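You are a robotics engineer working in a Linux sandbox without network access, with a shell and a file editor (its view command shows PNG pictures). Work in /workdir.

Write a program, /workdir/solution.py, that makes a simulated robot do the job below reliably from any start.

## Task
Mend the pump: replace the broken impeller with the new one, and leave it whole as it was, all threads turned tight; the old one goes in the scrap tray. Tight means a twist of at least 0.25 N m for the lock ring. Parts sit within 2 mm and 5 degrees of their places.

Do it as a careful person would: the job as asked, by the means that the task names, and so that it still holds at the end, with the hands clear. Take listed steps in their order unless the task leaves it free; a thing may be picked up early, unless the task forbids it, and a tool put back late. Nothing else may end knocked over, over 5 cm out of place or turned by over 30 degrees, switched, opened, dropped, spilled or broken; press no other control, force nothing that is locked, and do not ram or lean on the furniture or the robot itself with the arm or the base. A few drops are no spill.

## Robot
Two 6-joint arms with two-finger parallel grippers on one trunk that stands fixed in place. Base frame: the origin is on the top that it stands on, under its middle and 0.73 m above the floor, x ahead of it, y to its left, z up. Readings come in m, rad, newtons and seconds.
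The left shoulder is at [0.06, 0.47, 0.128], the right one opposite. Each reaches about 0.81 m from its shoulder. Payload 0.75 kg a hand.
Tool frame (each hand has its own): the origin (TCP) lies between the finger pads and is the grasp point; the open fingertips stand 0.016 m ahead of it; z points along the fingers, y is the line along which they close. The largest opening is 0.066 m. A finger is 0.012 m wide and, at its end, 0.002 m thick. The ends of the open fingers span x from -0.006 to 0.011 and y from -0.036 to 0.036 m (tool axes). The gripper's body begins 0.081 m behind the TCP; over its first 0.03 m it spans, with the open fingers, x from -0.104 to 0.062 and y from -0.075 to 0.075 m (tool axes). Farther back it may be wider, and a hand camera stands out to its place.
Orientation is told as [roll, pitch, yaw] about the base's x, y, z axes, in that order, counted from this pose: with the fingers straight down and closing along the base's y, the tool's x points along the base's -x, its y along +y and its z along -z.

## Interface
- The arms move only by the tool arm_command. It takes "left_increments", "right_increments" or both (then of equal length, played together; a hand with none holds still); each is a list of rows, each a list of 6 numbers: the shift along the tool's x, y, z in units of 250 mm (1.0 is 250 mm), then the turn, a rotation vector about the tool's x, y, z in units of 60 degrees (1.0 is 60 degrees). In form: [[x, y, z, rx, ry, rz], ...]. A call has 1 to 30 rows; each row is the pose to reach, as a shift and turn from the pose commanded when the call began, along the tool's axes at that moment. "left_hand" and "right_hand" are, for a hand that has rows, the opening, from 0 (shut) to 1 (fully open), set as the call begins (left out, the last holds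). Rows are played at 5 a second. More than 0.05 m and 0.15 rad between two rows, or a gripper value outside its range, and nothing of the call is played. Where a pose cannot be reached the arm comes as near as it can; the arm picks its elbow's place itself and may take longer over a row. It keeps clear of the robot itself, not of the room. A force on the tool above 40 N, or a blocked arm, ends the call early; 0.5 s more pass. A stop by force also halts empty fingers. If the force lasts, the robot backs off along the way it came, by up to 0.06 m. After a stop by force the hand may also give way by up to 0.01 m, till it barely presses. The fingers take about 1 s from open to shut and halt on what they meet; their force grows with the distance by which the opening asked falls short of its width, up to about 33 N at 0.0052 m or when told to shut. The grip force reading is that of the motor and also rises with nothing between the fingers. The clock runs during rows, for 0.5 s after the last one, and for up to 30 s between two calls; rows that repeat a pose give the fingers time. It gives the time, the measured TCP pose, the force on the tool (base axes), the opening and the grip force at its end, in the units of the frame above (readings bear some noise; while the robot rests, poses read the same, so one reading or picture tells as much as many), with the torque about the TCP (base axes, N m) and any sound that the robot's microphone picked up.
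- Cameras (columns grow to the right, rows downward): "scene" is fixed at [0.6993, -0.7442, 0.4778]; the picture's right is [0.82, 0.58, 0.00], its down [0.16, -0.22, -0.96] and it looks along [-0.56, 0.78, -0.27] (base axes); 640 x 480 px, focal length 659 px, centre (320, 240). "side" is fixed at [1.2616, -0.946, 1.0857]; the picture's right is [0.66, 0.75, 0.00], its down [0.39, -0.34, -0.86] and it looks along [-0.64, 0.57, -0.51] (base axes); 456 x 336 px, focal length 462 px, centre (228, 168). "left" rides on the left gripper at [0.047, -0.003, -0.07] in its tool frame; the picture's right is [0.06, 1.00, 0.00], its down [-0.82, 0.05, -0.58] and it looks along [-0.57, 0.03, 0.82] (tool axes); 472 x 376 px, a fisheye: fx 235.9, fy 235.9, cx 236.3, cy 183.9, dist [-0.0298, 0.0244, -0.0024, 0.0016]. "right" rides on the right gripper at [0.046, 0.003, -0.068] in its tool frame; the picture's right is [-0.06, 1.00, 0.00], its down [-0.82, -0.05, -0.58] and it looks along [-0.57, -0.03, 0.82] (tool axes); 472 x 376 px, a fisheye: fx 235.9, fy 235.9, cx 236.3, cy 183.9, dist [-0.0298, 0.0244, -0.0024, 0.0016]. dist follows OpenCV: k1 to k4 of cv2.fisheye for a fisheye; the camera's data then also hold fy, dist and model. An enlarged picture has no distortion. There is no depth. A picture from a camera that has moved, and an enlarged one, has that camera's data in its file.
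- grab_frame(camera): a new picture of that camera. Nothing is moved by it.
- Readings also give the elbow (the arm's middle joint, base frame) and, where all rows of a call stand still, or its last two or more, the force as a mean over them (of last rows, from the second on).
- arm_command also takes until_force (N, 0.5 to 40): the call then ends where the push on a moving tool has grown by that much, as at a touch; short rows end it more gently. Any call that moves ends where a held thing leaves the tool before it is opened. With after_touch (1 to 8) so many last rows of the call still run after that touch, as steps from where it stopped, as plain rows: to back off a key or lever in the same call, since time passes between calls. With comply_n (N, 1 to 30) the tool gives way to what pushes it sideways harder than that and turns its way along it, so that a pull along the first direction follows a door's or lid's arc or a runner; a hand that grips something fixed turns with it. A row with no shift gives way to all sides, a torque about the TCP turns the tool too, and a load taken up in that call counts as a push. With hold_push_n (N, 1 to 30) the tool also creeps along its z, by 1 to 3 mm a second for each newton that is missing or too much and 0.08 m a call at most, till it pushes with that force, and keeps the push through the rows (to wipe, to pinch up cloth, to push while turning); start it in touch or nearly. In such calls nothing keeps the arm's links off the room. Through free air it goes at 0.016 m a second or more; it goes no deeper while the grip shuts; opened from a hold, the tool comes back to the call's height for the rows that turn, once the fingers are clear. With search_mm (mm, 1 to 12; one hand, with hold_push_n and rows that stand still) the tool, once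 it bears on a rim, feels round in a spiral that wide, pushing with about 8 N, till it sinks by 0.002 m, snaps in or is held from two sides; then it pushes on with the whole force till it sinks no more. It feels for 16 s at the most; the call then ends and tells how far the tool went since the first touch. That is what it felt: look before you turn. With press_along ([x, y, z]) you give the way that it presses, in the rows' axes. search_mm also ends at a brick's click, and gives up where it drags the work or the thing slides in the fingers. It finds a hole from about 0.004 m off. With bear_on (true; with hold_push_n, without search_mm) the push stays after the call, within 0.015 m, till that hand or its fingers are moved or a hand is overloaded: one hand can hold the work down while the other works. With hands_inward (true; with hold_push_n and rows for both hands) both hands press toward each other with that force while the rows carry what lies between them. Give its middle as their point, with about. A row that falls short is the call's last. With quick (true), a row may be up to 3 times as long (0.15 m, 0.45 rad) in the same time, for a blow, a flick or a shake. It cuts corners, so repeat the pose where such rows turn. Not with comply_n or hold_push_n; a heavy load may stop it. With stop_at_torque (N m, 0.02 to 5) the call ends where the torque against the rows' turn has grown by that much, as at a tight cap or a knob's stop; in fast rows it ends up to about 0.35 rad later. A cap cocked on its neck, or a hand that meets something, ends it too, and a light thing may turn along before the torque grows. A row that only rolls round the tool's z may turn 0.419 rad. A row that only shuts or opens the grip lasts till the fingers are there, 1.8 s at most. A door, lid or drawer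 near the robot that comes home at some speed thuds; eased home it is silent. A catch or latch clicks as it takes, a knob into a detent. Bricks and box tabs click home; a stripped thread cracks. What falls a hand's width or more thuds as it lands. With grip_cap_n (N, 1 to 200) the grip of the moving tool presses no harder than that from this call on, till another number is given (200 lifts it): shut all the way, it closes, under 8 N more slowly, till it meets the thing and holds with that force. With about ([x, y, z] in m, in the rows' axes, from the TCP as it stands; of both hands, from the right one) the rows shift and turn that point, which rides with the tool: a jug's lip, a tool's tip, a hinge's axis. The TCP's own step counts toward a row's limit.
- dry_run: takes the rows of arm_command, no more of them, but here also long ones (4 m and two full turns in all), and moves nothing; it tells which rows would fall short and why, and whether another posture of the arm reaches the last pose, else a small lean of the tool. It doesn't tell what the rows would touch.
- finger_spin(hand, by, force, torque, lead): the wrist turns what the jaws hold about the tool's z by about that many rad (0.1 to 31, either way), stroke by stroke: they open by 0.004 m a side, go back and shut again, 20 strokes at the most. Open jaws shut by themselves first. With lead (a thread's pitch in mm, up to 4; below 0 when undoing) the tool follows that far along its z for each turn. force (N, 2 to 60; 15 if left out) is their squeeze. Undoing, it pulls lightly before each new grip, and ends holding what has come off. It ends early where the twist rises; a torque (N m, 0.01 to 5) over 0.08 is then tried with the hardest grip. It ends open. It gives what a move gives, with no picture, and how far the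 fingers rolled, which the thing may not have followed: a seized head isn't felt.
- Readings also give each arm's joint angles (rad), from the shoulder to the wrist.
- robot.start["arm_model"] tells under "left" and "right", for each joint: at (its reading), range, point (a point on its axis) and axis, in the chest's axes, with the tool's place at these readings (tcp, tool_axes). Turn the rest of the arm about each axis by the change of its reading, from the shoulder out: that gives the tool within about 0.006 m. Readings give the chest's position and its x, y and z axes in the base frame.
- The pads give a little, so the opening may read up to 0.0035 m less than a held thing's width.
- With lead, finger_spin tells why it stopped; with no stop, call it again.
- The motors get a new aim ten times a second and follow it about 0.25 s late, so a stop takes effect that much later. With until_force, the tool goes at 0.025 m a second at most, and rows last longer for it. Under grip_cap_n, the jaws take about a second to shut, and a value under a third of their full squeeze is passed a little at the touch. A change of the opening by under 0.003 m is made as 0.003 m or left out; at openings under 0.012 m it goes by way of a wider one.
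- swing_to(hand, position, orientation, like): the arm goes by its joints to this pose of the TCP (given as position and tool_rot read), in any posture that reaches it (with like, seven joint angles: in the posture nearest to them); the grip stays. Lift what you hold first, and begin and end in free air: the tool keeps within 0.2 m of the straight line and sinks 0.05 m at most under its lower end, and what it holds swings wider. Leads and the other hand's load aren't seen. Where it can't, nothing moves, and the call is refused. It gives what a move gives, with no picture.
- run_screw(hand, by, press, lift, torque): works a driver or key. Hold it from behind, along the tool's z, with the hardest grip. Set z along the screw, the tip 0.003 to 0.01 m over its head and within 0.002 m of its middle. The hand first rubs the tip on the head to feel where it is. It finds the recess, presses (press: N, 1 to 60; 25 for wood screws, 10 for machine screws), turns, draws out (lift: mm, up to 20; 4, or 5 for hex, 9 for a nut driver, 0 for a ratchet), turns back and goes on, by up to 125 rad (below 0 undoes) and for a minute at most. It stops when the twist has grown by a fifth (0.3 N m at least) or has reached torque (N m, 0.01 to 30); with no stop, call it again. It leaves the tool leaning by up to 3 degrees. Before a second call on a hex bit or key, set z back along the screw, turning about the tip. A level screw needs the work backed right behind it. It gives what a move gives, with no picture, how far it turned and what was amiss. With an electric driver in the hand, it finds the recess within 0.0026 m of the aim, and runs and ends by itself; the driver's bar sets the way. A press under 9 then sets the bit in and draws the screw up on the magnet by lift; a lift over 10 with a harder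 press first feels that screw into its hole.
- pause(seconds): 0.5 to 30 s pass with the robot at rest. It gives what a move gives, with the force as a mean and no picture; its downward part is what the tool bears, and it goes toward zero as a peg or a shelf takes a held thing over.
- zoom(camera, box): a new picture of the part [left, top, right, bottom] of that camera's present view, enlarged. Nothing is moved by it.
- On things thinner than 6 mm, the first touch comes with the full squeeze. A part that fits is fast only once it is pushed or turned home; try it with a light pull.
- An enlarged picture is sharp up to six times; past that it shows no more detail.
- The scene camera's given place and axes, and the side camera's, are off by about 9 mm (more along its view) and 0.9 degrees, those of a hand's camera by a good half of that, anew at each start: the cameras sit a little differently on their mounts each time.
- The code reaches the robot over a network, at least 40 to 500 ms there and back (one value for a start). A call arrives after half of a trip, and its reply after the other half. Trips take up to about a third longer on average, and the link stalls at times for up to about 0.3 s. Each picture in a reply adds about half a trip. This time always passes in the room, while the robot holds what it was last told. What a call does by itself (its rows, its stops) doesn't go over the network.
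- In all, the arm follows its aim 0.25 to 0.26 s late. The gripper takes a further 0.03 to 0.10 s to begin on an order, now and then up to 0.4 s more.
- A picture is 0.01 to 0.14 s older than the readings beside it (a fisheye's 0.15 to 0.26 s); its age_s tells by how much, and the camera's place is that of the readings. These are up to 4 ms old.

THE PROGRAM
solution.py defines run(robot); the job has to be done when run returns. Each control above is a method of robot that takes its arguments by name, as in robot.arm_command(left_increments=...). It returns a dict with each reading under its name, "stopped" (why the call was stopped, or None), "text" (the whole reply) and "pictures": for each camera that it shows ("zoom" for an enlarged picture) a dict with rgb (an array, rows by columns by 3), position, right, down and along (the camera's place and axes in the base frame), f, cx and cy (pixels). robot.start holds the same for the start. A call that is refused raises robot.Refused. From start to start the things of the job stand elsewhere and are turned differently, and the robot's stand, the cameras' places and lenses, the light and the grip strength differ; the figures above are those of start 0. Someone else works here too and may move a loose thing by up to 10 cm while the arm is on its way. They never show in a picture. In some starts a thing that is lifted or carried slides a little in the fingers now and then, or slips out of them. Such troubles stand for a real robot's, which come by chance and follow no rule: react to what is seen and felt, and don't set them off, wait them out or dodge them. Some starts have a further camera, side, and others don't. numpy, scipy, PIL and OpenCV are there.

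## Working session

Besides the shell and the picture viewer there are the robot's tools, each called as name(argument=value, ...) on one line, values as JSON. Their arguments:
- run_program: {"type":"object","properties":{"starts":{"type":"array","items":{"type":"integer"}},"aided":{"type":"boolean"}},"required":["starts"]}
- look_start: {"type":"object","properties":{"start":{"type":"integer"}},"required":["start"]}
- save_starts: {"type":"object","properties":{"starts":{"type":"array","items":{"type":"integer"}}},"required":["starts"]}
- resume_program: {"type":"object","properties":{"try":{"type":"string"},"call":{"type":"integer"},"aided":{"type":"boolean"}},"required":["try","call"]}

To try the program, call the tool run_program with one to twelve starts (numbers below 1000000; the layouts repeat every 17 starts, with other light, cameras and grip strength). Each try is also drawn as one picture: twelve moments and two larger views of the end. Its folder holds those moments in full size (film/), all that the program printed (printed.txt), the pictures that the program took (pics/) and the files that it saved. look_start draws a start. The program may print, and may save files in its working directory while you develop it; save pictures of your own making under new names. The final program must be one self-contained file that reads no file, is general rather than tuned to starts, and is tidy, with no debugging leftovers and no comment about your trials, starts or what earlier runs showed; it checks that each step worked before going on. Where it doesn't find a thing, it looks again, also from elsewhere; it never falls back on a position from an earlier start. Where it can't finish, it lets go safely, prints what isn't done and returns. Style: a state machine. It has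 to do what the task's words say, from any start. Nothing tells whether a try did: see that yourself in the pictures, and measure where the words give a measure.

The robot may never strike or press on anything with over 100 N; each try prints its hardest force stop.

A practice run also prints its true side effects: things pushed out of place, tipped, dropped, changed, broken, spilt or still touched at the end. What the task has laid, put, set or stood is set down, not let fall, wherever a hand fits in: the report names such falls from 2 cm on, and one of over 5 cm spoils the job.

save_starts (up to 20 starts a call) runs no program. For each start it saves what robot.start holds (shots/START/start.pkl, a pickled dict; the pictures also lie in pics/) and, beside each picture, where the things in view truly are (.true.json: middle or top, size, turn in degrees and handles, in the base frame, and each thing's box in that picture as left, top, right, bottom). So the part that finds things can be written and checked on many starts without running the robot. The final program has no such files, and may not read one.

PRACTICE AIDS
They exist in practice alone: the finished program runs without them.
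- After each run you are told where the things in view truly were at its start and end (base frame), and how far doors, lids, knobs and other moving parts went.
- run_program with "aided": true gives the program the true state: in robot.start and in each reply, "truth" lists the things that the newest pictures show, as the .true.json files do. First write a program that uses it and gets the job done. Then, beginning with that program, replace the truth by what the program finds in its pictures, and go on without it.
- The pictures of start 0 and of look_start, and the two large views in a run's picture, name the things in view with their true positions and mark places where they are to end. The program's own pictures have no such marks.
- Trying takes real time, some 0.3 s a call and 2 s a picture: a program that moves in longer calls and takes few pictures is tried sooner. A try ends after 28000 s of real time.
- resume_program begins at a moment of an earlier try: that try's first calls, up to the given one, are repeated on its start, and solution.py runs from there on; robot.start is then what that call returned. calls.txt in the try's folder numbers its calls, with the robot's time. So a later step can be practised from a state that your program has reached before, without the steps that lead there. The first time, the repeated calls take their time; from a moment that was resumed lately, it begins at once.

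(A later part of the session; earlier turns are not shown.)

View /tmp/a.png

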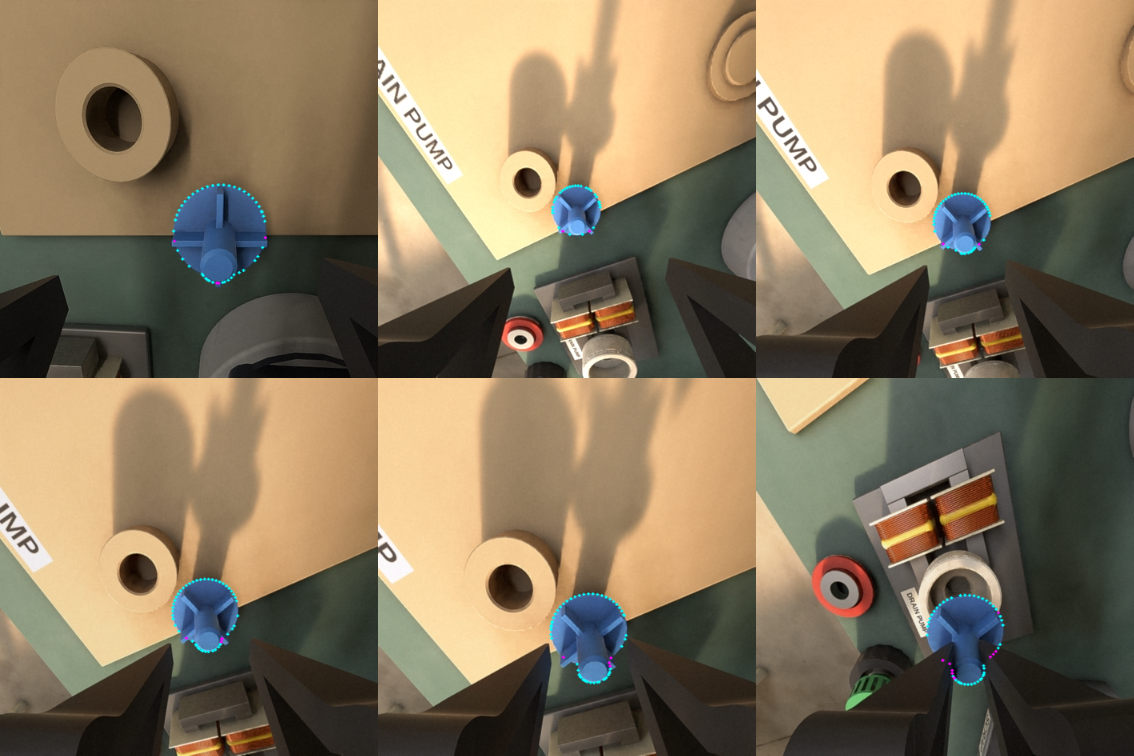

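```bash
cd /workdir && ls && wc -l *.py && cat kin.py arm.py
```

```text
a1.py
a2.py
a3.py
a4.py
arm.py
dev.py
e1.py
e10.py
e11.py
e12.py
e13.py
e14.py
e15.py
e16.py
e17.py
e18.py
e19.py
e2.py
e3.py
e4.py
e5.py
e6.py
e7.py
e8.py
e9.py
ex.py
geo.py
kin.py
lib0.py
mk.sh
mont.py
pics
runs
shots
solution.py
start0
vis.py
   18 a1.py
   17 a2.py
    7 a3.py
   23 a4.py
   60 arm.py
   41 dev.py
   15 e1.py
   16 e10.py
   21 e11.py
   16 e12.py
   21 e13.py
   26 e14.py
   35 e15.py
   11 e16.py
   17 e17.py
    8 e18.py
   30 e19.py
   17 e2.py
   20 e3.py
    9 e4.py
   17 e5.py
   12 e6.py
    6 e7.py
   14 e8.py
    9 e9.py
   35 ex.py
   35 geo.py
   31 kin.py
   31 lib0.py
   14 mont.py
  434 solution.py
  244 vis.py
 1310 total
import numpy as np
from scipy.spatial.transform import Rotation as Rot
R0 = np.diag([-1.0, 1.0, -1.0])
def rpy2R(rpy): return Rot.from_euler('xyz', rpy).as_matrix() @ R0
def R2rpy(R): return Rot.from_matrix(R @ R0).as_euler('xyz')
def down(yaw): return rpy2R([0,0,yaw])
def rv2R(v): return Rot.from_rotvec(v).as_matrix()
def R2rv(R): return Rot.from_matrix(R).as_rotvec()
J6=[0,1,3,4,5,6]
class Chain:
    def __init__(s, start, name):
        m=start['arm_model'][name]; c=np.array(start['chest position'])
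        s.at=np.array(m['at'])[J6]; s.pt=np.array(m['point'])[J6]+c; s.ax=np.array(m['axis'])[J6]
        s.ax/=np.linalg.norm(s.ax,axis=1)[:,None]
        s.rng=np.array(m['range'])[J6]; s.tcp=np.array(m['tcp'])+c
        s.R=Rot.from_matrix(np.array(m['tool_axes']).T).as_matrix()
    def fk(s,q,jac=False):
        R=np.eye(3); t=np.zeros(3); A=[];P=[]
        for i in range(6):
            A.append(R@s.ax[i]); P.append(R@s.pt[i]+t)
            Ri=rv2R(s.ax[i]*(q[i]-s.at[i])); t=t+R@(s.pt[i]-Ri@s.pt[i]); R=R@Ri
        p=R@s.tcp+t
        if not jac: return p,R@s.R
        return p,R@s.R,np.array([np.r_[np.cross(a,p-o),a] for a,o in zip(A,P)]).T
    def ik(s,p,R,q):
        q=np.array(q,float)
        for _ in range(60):
            p1,R1,J=s.fk(q,True); e=np.r_[p-p1,R2rv(R@R1.T)]
            if np.abs(e).max()<1e-6: break
            d=np.linalg.solve(J.T@J+1e-6*np.eye(6),J.T@e); q+=d*min(1,0.3/np.abs(d).max())
        return q
BAND=np.array([3.5,14.0,5.5,4.0,5.5,5.0])*1e-3
class Arm:
    def __init__(s, robot, name):
        s.robot=robot; s.n=name; s.C=Chain(robot.start,name)
        s.q=np.array(robot.start[name+'_joint angles'])[J6]
        s.read(robot.start)
        s.qc=s.q.copy(); s.mid=np.zeros(6); s.side=np.zeros(6)
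    def read(s, r):
        s.r=r
        s.p=np.array(r[s.n+'_position']); s.R=rpy2R(r[s.n+'_tool_rot']); s.w=r[s.n+'_width']; s.f=np.array(r[s.n+'_force']); s.m=np.array(r[s.n+'_moment'])
        s.q=s.C.ik(s.p,s.R,np.array(r[s.n+'_joint angles'])[J6])
        return r
    def play(s,qs,hand=None,**kw):
        while qs:
            part,qs=qs[:30],qs[30:]
            p0,R0_=s.C.fk(s.qc); rows=[]
            for q in part:
                p,R=s.C.fk(q); rows.append([float(x) for x in np.r_[R0_.T@(p-p0)/0.25,R2rv(R0_.T@R)/np.radians(60)]])
            a={s.n+'_increments':rows}
            if hand is not None: a[s.n+'_hand']=float(hand)
            r=s.robot.arm_command(**a,**kw); s.qc=part[-1].copy(); s.read(r)
            if r['stopped']:
                print('STOPPED',r['stopped']); s.qc=s.q.copy(); s.side=np.zeros(6); break
        return r
    def go(s,p=None,R=None,step=0.025,turn=0.1,lead=1.0,hold=0,**kw):
        p=s.p if p is None else np.array(p,float); R=s.R if R is None else R
        rv=R2rv(R@s.R.T); n=max(1,int(np.ceil(max(np.linalg.norm(p-s.p)/step,np.linalg.norm(rv)/turn))))
        q=s.q.copy(); q0=s.q.copy(); off=s.qc-s.q; qs=[]; anchor=q.copy(); run=np.zeros(6); side=s.side.copy()
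        for k in range(1,n+1):
            qn=s.C.ik(s.p+(p-s.p)*k/n,rv2R(rv*k/n)@s.R,q)
            d=qn-anchor
            for j in range(6):
                if abs(d[j])>0.0008:
                    sg=np.sign(d[j])
                    if sg!=side[j]: off[j]=s.mid[j]+sg*BAND[j]*lead; run[j]=0
                    side[j]=sg; anchor[j]=qn[j]; run[j]+=abs(d[j])
            q=qn; qs.append(q+off)
        r=s.play(qs+[qs[-1]]*hold,**kw)
        s.err=np.r_[(s.p-p)*1000,np.degrees(R2rv(s.R@R.T))]
        if r['stopped']: return r
        s.side=side
        for j in range(6):
            if run[j]>0.002 and abs(s.q[j]-q0[j])>0.001: s.mid[j]+=0.7*((s.qc[j]-s.q[j])-side[j]*BAND[j]-s.mid[j])
        s.err=np.r_[(s.p-p)*1000,np.degrees(R2rv(s.R@R.T))]
        return r
    def settle(s,p,R,tol=0.6,n=5,**kw):
        s.go(p,R,**kw); es=[s.err]
        for k in range(n):
            if np.abs(s.err[:3]).max()<tol and np.abs(s.err[3:]).max()<0.3: break
            s.go(p,R,lead=0.8); es.append(s.err)
        return es
    def grip(s,o,n=1,**kw):
        return s.play([s.qc]*n,hand=o,**kw)
    def show(s,tag=''):
        print(tag,'t',s.r.get('t'),'p',(s.p*1000).round(1),'rpy',np.degrees(R2rpy(s.R)).round(1),'w',s.w,'gf',s.r[s.n+'_grip_force'],'f',s.f,'m',s.m,'stop',s.r.get('stopped'))
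def brief(r): print('   ',r['stopped'],'|',[l for l in r['text'].split('\n') if not l.startswith(('left','right','chest','t:'))])
def truth(r, names=None):
    for t in r.get('truth') or []:
        if names is None or any(n in t['name'] for n in names): print('    ',t['name'],t.get('centre'),t['size'],t['yaw'],t.get('tilt'),t.get('foot_top_z'))
np.set_printoptions(suppress=True,linewidth=200)
```

```bash
cd /workdir && cat vis.py geo.py dev.py
```

```text
import cv2
import numpy as np
from scipy.spatial import ConvexHull
from scipy.spatial.transform import Rotation as Rot

def pose(R=None, t=(0, 0, 0)):
    T = np.eye(4)
    if R is not None:
        T[:3, :3] = R
    T[:3, 3] = t
    return T
def inv(T): return pose(T[:3, :3].T, -T[:3, :3].T @ T[:3, 3])
def apply(T, P): return np.asarray(P, float) @ T[:3, :3].T + T[:3, 3]
def unit(v): return v / np.maximum(np.linalg.norm(v, axis=-1, keepdims=True), 1e-12)
def turn(v): return Rot.from_rotvec(v).as_matrix()
def turn_of(R): return Rot.from_matrix(R).as_rotvec()

def tone(rgb):
    """Brightness and two colour differences on a log scale, so that shade mostly shifts the first."""
    g = np.log(np.asarray(rgb, np.float32) + 18)
    return np.stack([0.6 * g.mean(-1), 1.3 * (g[..., 0] - g[..., 1]), g[..., 2] - g[..., :2].mean(-1)], -1)

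class View:
    def __init__(self, pic, T=None):
        self.rgb = pic['rgb']
        self.f, self.c = float(pic['f']), np.array([pic['cx'], pic['cy']], float) - 0.5
        R = Rot.from_matrix(np.array([pic['right'], pic['down'], pic['along']], float).T).as_matrix()
        self.T = pose(R, np.array(pic['position']) * 1000) if T is None else T
        self.size = np.array(self.rgb.shape[1::-1])
        self.smooth = cv2.GaussianBlur(self.rgb.astype(np.float32), (0, 0), 0.9)
        self.tone = tone(self.smooth)
    def project(self, P):
        V = apply(inv(self.T), P)
        return self.c + self.f * V[..., :2] / np.maximum(V[..., 2:], 1e-3)
    def rays(self, uv):
        uv = np.asarray(uv, float)
        return unit(np.concatenate([(uv - self.c) / self.f, np.ones(uv.shape[:-1] + (1,))], -1)) @ self.T[:3, :3].T
    def inside(self, uv, margin=3):
        return ((uv > margin) & (uv < self.size - 1 - margin)).all(-1)
    def sample(self, uv, raw=False):
        m = np.asarray(uv, np.float32).reshape(len(uv), -1, 2)
        return cv2.remap(self.smooth if raw else self.tone, m[..., 0], m[..., 1], cv2.INTER_LINEAR, borderMode=cv2.BORDER_REPLICATE).reshape(uv.shape[:-1] + (3,))

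class Ring:
    """A cylinder or tube round the z axis of its frame."""
    def __init__(self, colour, r, z0, z1, bore=0.0, T=np.eye(4), use=True):
        self.colour, self.r, self.z0, self.z1, self.bore, self.T, self.use = colour, r, z0, z1, bore, T, use
    def hit(self, o, d):
        best = np.full(len(d), np.inf)
        with np.errstate(all='ignore'):
            for z in (self.z0, self.z1):
                t = (z - o[2]) / d[:, 2]
                r = np.hypot(o[0] + t * d[:, 0], o[1] + t * d[:, 1])
                best = np.where((t > 0) & (r <= self.r) & (r >= self.bore) & (t < best), t, best)
            a, b = (d[:, :2] ** 2).sum(1), d[:, :2] @ o[:2]
            for r, sign in ((self.r, -1), (self.bore, 1)):
                if r > 0:
                    t = (-b + sign * np.sqrt(b * b - a * (o[:2] @ o[:2] - r * r))) / a
                    z = o[2] + t * d[:, 2]
                    best = np.where((t > 0) & (z >= self.z0) & (z <= self.z1) & (t < best), t, best)
        return best
    def edges(self, o, n=56, m=8):
        a = (np.arange(n) + 0.5) * 2 * np.pi / n
        radial, along = np.c_[np.cos(a), np.sin(a), 0 * a], np.c_[-np.sin(a), np.cos(a), 0 * a]
        P = [radial * r + [0, 0, z] for r in (self.r, self.bore) if r > 0 for z in (self.z0, self.z1)]
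        D = [along] * len(P)
        if self.z1 - self.z0 > 5:
            half = np.arccos(min(1.0, self.r / max(np.hypot(o[0], o[1]), 1e-9)))
            z = self.z0 + (np.arange(m) + 0.5) / m * (self.z1 - self.z0)
            for b in np.arctan2(o[1], o[0]) + np.array([-half, half]):
                P.append(np.c_[0 * z + self.r * np.cos(b), 0 * z + self.r * np.sin(b), z])
                D.append(np.tile([0.0, 0.0, 1.0], (m, 1)))
        return np.concatenate(P), np.concatenate(D)

class Block:
    """A convex solid between two faces with the same number of corners."""
    def __init__(self, colour, low, high, T=np.eye(4), use=True, count=None):
        self.colour, self.T, self.use = colour, T, use
        low, high = np.array(low, float), np.array(high, float)
        self.planes = np.unique(ConvexHull(np.r_[low, high]).equations.round(6), axis=0)
        ends = list(zip(low, np.roll(low, 1, 0))) + list(zip(high, np.roll(high, 1, 0))) + list(zip(low, high))
        P, D = [], []
        for a, b in ends:
            n = count or int(np.clip(np.linalg.norm(b - a) / 4, 1, 24))
            P.append(a + ((np.arange(n) + 0.5) / n)[:, None] * (b - a))
            D.append(np.tile(unit(b - a), (n, 1)))
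        self.P, self.D = np.concatenate(P), np.concatenate(D)
    def hit(self, o, d):
        den = d @ self.planes[:, :3].T
        den = np.where(np.abs(den) < 1e-9, 1e-9, den)
        t = -(self.planes[:, :3] @ o + self.planes[:, 3]) / den
        near, far = np.where(den < 0, t, -np.inf).max(1), np.where(den > 0, t, np.inf).min(1)
        return np.where((near <= far) & (near > 0), near, np.inf)
    def edges(self, o):
        return self.P, self.D

def box(colour, x, y, z, **kw):
    face = [(x[0], y[0]), (x[1], y[0]), (x[1], y[1]), (x[0], y[1])]
    return Block(colour, [p + (z[0],) for p in face], [p + (z[1],) for p in face], **kw)

BENCH = (92, 128, 108)

def cast(things, origin, rays):
    """Distance and tone of the first solid on each ray; the bench where there is none."""
    depth, colour = np.full(len(rays), np.inf), np.tile(np.array(BENCH, float), (len(rays), 1))
    for solids, T in things:
        for s in solids:
            W = inv(T @ s.T)
            t = s.hit(apply(W, origin), rays @ W[:3, :3].T)
            colour[t < depth] = s.colour
            depth = np.minimum(depth, t)
    return depth, tone(colour)

def all_edges(solids, T, eye):
    P, D = [], []
    for s in solids:
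        if s.use:
            p, d = s.edges(apply(inv(T @ s.T), eye))
            P.append(apply(s.T, p)); D.append(d @ s.T[:3, :3].T)
    return np.concatenate(P), np.concatenate(D)

def outline(view, solids, T, others=(), index=False):
    """The points of a model at which the picture should show a change of colour."""
    eye = view.T[:3, 3]
    P, D = all_edges(solids, T, eye)
    W = apply(T, P)
    uv = view.project(W)
    d = unit(view.project(W + 0.1 * D @ T[:3, :3].T) - uv)
    normal = np.c_[-d[:, 1], d[:, 0]]
    keep = np.flatnonzero(view.inside(uv) & ((W - eye) @ view.T[:3, 2] > 10))
    keep = keep[np.unique(np.c_[uv[keep] // 4, normal[keep].round()], axis=0, return_index=True)[1]]
    P, W, uv, normal = P[keep], W[keep], uv[keep], normal[keep]
    n = len(P)
    depth, tones = cast([(solids, T), *others], eye, view.rays(np.concatenate([uv + k * normal for k in (0.2, -0.2, 2, -2)])))
    depth, tones = depth.reshape(4, n), tones.reshape(4, n, 3)
    step = tones[0] - tones[1]
    ok = (depth[:2].min(0) > np.linalg.norm(W - eye, axis=1) - 3.5) & (np.linalg.norm(step, axis=1) > 0.12)
    ok &= (np.abs(depth[:2] - np.linalg.norm(W - eye, axis=1)).min(0) < 5)
    ok &= (np.abs(tones[2] - tones[0]).sum(1) < 0.01) & (np.abs(tones[3] - tones[1]).sum(1) < 0.01)
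    out = P[ok], normal[ok], unit(step[ok])
    return out + (keep[ok],) if index else out

def edge_strength(view, uv, normal, step):
    g = view.sample(uv + 1.3 * normal) - view.sample(uv - 1.3 * normal)
    along = (g * step).sum(-1)
    return np.maximum(along, 0) * np.clip(along / (np.linalg.norm(g, axis=-1) + 1e-6), 0, 1)

def find_edges(view, uv, normal, step, reach):
    """For each point, the offset along its normal of the best edge of the expected kind, and its quality."""
    s = np.arange(-reach - 1, reach + 1.1, 0.5)
    g = edge_strength(view, uv[:, None] + s[:, None] * normal[:, None], normal[:, None], step[:, None])
    mid = g[:, 1:-1]
    peak = (mid >= g[:, :-2]) & (mid > g[:, 2:])
    k = np.argmax(peak * mid / (mid + 0.15) * np.exp(-0.5 * (s[1:-1] / (reach + 1)) ** 2), 1)
    i = np.arange(len(uv))
    strength = mid[i, k] * peak[i, k]
    fine = np.arange(-2, 2.1, 0.5)
    at = uv[:, None] + (s[k + 1, None] + fine)[..., None] * normal[:, None]
    g = view.sample(at + normal[:, None], True) - view.sample(at - normal[:, None], True)
    g = (g * unit(g[:, 4])[:, None]).sum(-1)
    g = np.maximum(g - 0.6 * g.max(1, keepdims=True), 0) + 1e-9
    return s[k + 1] + g @ fine / g.sum(1), strength ** 2 / (strength ** 2 + 0.04 ** 2)

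def slide(view, solids, T, others, reach):
    """The pose moved across the picture to where the outline fits best."""
    P, normal, step = outline(view, solids, T, others)
    if len(P) < 8:
        return T
    pick = np.linspace(0, len(P) - 1, min(len(P), 160)).astype(int)
    W, normal, step = apply(T, P[pick]), normal[pick], step[pick]
    uv = view.project(W)
    s = np.arange(-reach * 1.5, reach * 1.5 + 0.1, 1.0)
    grid = np.stack(np.meshgrid(*[np.arange(-reach, reach + 0.1, 2.0)] * 2), -1).reshape(-1, 2)
    g = edge_strength(view, uv[:, None] + grid, normal[:, None], step[:, None])
    score = (g / (g + 0.06)).mean(0).reshape(int(np.sqrt(len(grid))), -1)
    best = grid[np.argmax(cv2.GaussianBlur(score.astype(np.float32), (0, 0), 0.8))]
    mid = W.mean(0)
    eye = view.T[:3, 3]
    return pose(t=view.rays(view.project(mid) + best) * np.linalg.norm(mid - eye) + eye - mid) @ T

def fit(views, solids, T, others=(), spread=(10.0, 0.1), reaches=(10, 6, 4, 3, 2), prior=None):
    """Moves a model till its outline lies on the edges in the views. spread: how far (mm, rad; or six numbers
    in base axes) it may plausibly lie from the prior pose. Gives the pose and the share of the outline found."""
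    prior = T if prior is None else prior
    stiff = 1 / np.array(spread if len(spread) == 6 else np.repeat(spread, 3), float) ** 2
    share = 0.0
    for reach in reaches:
        found = []
        for v in views:
            P, normal, step = outline(v, solids, T, others)
            if len(P):
                uv = v.project(apply(T, P))
                offset, quality = find_edges(v, uv, normal, step, reach)
                found.append((v, P, normal, uv + offset[:, None] * normal, quality))
        if not found:
            return T, 0.0
        for scale in (0.6 * reach, 0.4 * reach, 0.3 * reach, 0.3 * reach):
            H = np.diag(stiff)
            b = stiff * np.r_[prior[:3, 3] - T[:3, 3], turn_of(prior[:3, :3] @ T[:3, :3].T)]
            good = []
            for v, P, normal, seen, quality in found:
                W = apply(T, P)
                V = apply(inv(v.T), W)
                miss = ((seen - v.project(W)) * normal).sum(1)
                G = np.c_[normal, -(normal * V[:, :2]).sum(1) / V[:, 2]] * (v.f / V[:, 2:]) @ v.T[:3, :3].T
                J = np.c_[G, np.cross(W - T[:3, 3], G)]
                w = 0.3 * quality / (1 + (miss / scale) ** 2) ** 2
                H, b = H + J.T @ (w[:, None] * J), b + J.T @ (w * miss)
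                good.append(quality * (np.abs(miss) < 1.3))
            x = np.linalg.solve(H, b)
            T = pose(turn(x[3:]) @ T[:3, :3], T[:3, 3] + x[:3])
        share = float(np.concatenate(good).mean())
    fit.H=H; fit.n=len(np.concatenate(good))
    return T, share

def search(views, solids, T, others=(), spread=(15.0, 0.1), reach=40, tries=7, enough=0.9):
    """Like fit, from a rough pose: tries several nearby poses and keeps the one that fits best."""
    best = T, 0.0
    eye = views[0].T[:3, 3]
    mid = apply(T, all_edges(solids, T, eye)[0].mean(0))
    spread = np.array(spread if len(spread) == 6 else np.repeat(spread, 3), float)
    rng = np.random.default_rng(0)
    for k in range(tries):
        deeper = unit(mid - eye) * spread[:3].max() * (0, 0.7, -0.7, 1.4, -1.4)[k % 5]
        guess = pose(t=mid + deeper) @ pose(turn(rng.normal(size=3) * spread[3:] * (0.4 if k > 2 else 0))) @ pose(t=-mid) @ T
        found = fit(views, solids, slide(views[0], solids, guess, others, reach), others, spread, (14, 10, 7, 5, 3, 2), T)
        best = max(best, found, key=lambda b: b[1])
        if best[1] > enough:
            break
    return best

def flatten(pic, toward=(0, 0, 1), f=300.0, size=480):
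    """A fisheye picture as a pinhole picture that looks toward a direction in the camera's axes."""
    z = unit(np.array(toward, float))
    x = unit(np.cross([0, 1, 0], z))
    B = np.array([x, np.cross(z, x), z]).T
    u = (np.arange(size) + 0.5 - size / 2) / f
    V = unit(np.dstack([*np.meshgrid(u, u), np.ones((size, size))])) @ B.T
    a = np.arccos(V[..., 2])
    r = a * (1 + sum(k * a ** (2 * n + 2) for n, k in enumerate(pic['dist']))) / np.maximum(np.sin(a), 1e-9)
    rgb = cv2.remap(pic['rgb'], (pic['cx'] - 0.5 + pic['f'] * r * V[..., 0]).astype(np.float32),
                    (pic['cy'] - 0.5 + pic['fy'] * r * V[..., 1]).astype(np.float32), cv2.INTER_CUBIC)
    right, down, along = B.T @ np.array([pic['right'], pic['down'], pic['along']])
    return dict(rgb=rgb, f=f, cx=size / 2, cy=size / 2, position=pic['position'], right=right, down=down, along=along)
from vis import *
GREY=(112,105,102); IRON=(135,128,125); CREAM=(220,205,180); COPPER=(165,75,35); YELLOW=(235,195,70); WHITE=(240,238,232); BLACK=(55,50,50); GREEN=(75,165,90)
G0=dict(h=6,fx=42,fxi=2,fy0=-56.5,fy1=-29,ft=1.5,fz=46,cz=43.5,cx=39.5,tw=2,yx=29,yy=-70.5,yy1=-60,yz=36,px=23,py=18,pz=35,lx0=39,lx1=50.4,ly0=-3,ly1=45,
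   br=26,bz0=45.5,sx=14,sz=60,sr=6.5,sy=55,br2=7.5,by=50,rr=30,rz0=67,rz1=97,rb=20,nr=12,cr=15.5,gz0=126,gz1=152,gr=22,cz0=114,cz1=111)
G={**G0,**dict(h=6,fx=40,fxi=1.2,fy0=-57,fy1=-29,ft=2,fz=46,cx=39.5,tw=2.3,yx=26.5,yy=-72.5,yy1=-58,yz=36,lx0=36.5,lx1=49.5,ly0=-3,ly1=43,br=26,bz0=47,sx=14,sz=59,sr=7,sy=50,br2=8,by=45,rb=19.5)}
G.update(h=6.5,fy0=-57.3,fy1=-29.2,fz=46.3,cz=45,yx=26.6,yy=-72.8,lx0=36.7,lx1=50,ly1=44,br=25.8,bz0=47.2,sx=0,sz=59,sy=62,by=57,sr=6.5,br2=7.5,rb=19.8,rz0=66.5,cz1=110.7)
def body(p,n=None):
    g=p.get; kw=dict(count=n); S=[box(GREY,(-55,55),(-75,75),(0,g('h')),count=n and 24), box(WHITE,(g('lx0'),g('lx1')),(g('ly0'),g('ly1')),(g('h'),g('h')+0.1),**kw),
       box(IRON,(-g('yx'),g('yx')),(g('yy'),g('yy1')),(8,g('yz')),**kw), box(IRON,(-g('px'),g('px')),(g('yy1'),g('py')),(8,g('pz')),use=False)]
    ym=(g('fy0')+g('fy1'))/2
    for s in (1,-1):
        xs=lambda a,b:tuple(sorted((s*a,s*b)))
        S+=[box(CREAM,xs(g('fxi'),g('fx')),(g('fy0'),g('fy0')+g('ft')),(g('h'),g('fz')),**kw),box(CREAM,xs(g('fxi'),g('fx')),(g('fy1')-g('ft'),g('fy1')),(g('h'),g('fz')),**kw),
            box(COPPER,xs(g('fxi')+1,g('cx')),(g('fy0')+g('ft'),g('fy1')-g('ft')),(8,g('cz')),use=False),box(YELLOW,xs(g('fxi')+4,g('cx')-3),(ym-g('tw'),ym+g('tw')),(g('cz'),g('cz')+.3),**kw)]
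    Ts=pose(turn([-np.pi/2,0,0]),(g('sx'),0,g('sz')))
    S+=[Ring(CREAM,g('br'),g('bz0'),66),Ring(CREAM,g('sr'),10,g('by'),T=Ts),Ring(CREAM,g('br2'),g('by'),g('sy'),T=Ts)]
    return S
def top(p):
    g=p.get
    return [Ring(BLACK,g('rr'),g('rz0'),g('rz1'),g('rb')),Ring(CREAM,24,80,90,use=False),Ring(CREAM,g('nr'),90,g('cz1')),Ring(CREAM,g('cr'),g('cz1'),g('cz0')),Ring(GREEN,g('cr'),g('cz0'),g('gz0')),Ring(GREEN,g('gr'),g('gz0'),g('gz1'))]
DARK=(48,44,42)
F=dict(xa=-2,xb=8,t0=1.6,xc=-19,xd=17,t1=21,yo=-0.2,yi=5)
def fingers(p,w,n=None):
    g=p.get; S=[]
    for s in (1,-1):
        y=w/2+g('yo')
        tip=[(g('xa'),s*y,16),(g('xb'),s*y,16),(g('xb'),s*(y+g('t0')),16),(g('xa'),s*(y+g('t0')),16)]
        base=[(g('xc'),s*(y+g('yi')),-28),(g('xd'),s*(y+g('yi')),-28),(g('xd'),s*(y+g('t1')),-28),(g('xc'),s*(y+g('t1')),-28)]
        S+=[Block(DARK,tip,base,count=14),Block(DARK,np.array(base)+[0,0,0.2],np.array(base)*[1.6,1,1]+[0,s*3,-28],use=False)]
    return S
RED=(205,60,45); STEEL=(140,135,130); BROWN=(170,110,65); BLUE=(95,150,225); SHADE=(50,35,25)
def plate(z=0):
    return [Ring(STEEL,25,z+75,z+78),Ring(RED,25,z+78,z+84,17),Ring(STEEL,15.3,z+78,z+90,7.3),Ring(SHADE,7.2,z+78,z+80,use=False)]
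def impeller(c=BLUE): return [Ring(BLACK,9,0,27),Ring(c,18,27,29),Ring(c,5.8,29,63)]
def opened(): return body(G)+[Ring(CREAM,25.8,66,75,20.3),Ring((150,135,110),20.2,60,66.2,use=False)]
from vis import *
import json
from PIL import Image
def load(path):
    d=json.load(open(path.replace('.png','.json'))); d['rgb']=np.array(Image.open(path).convert('RGB')); return d
def draw(view,things,others=(),k=2,crop=None):
    im=cv2.resize(np.ascontiguousarray(view.rgb),None,fx=k,fy=k,interpolation=cv2.INTER_CUBIC)
    for i,(s,T) in enumerate(things):
        P,n,st=outline(view,s,T,list(others)+[t for j,t in enumerate(things) if j!=i])
        if not len(P): continue
        uv=view.project(apply(T,P)); off,q=find_edges(view,uv,n,st,2)
        for u,o,qq in zip(uv,off,q):
            cv2.circle(im,tuple((((u+0.5)*k-0.5)*16).round().astype(int).tolist()),20,(0,255,255) if qq>0.5 and abs(o)<1.3 else (255,0,255),-1,cv2.LINE_AA,4)
    return im
def sheet(ims,out='/tmp/a.png',cols=2):
    h=max(i.shape[0] for i in ims); w=max(i.shape[1] for i in ims); rows=(len(ims)+cols-1)//cols
    M=np.zeros((h*rows,w*cols,3),np.uint8)
    for j,i in enumerate(ims): M[j//cols*h:j//cols*h+i.shape[0],j%cols*w:j%cols*w+i.shape[1]]=i
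    Image.fromarray(M).save(out)
def bundle(items,model,params,free,rounds=(4,3,2,2,2),verbose=True):
    """items: list of [views,T,key,others]; model(params,key)->solids"""
    params=dict(params)
    for reach in rounds:
        nf=len(free); H=np.eye(nf)/3**2; b=np.zeros(nf)
        for it in items:
            vs,T,key,others=it; S=model(params,key); T,sh=fit(vs,S,T,others,reaches=(reach,reach),spread=(20,.2)); it[1]=T
            Ss=[model({**params,k:params[k]+0.01},key) for k in free]; Js=[];ws=[];ms=[]
            for v in vs:
                P,n,st,idx=outline(v,S,T,others,True); W=apply(T,P); uv=v.project(W); off,q=find_edges(v,uv,n,st,reach)
                V=apply(inv(v.T),W); G=np.c_[n,-(n*V[:,:2]).sum(1)/V[:,2]]*(v.f/V[:,2:])@v.T[:3,:3].T
                Jp=np.array([((apply(T,all_edges(s,T,v.T[:3,3])[0][idx])-W)*G).sum(1)/0.01 for s in Ss]).T
                Js.append(np.c_[Jp,G,np.cross(W-T[:3,3],G)]); ws.append(0.3*q/(1+(off/(0.5*reach))**2)**2); ms.append(off)
            J=np.concatenate(Js); w=np.concatenate(ws); m=np.concatenate(ms)
            A=J.T@(w[:,None]*J); g=J.T@(w*m); Pi=np.linalg.inv(A[nf:,nf:]+np.diag([1/400]*3+[25]*3))
            H+=A[:nf,:nf]-A[:nf,nf:]@Pi@A[nf:,:nf]; b+=g[:nf]-A[:nf,nf:]@Pi@g[nf:]
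        x=np.linalg.solve(H,b)
        for k,d in zip(free,x): params[k]+=d
    sd=np.sqrt(np.diag(np.linalg.inv(H)))
    if verbose: print(' '.join(f'{k}={params[k]:.2f}({s:.2f})' for k,s in zip(free,sd)))
    return params
np.set_printoptions(suppress=True,linewidth=200,precision=2)
```

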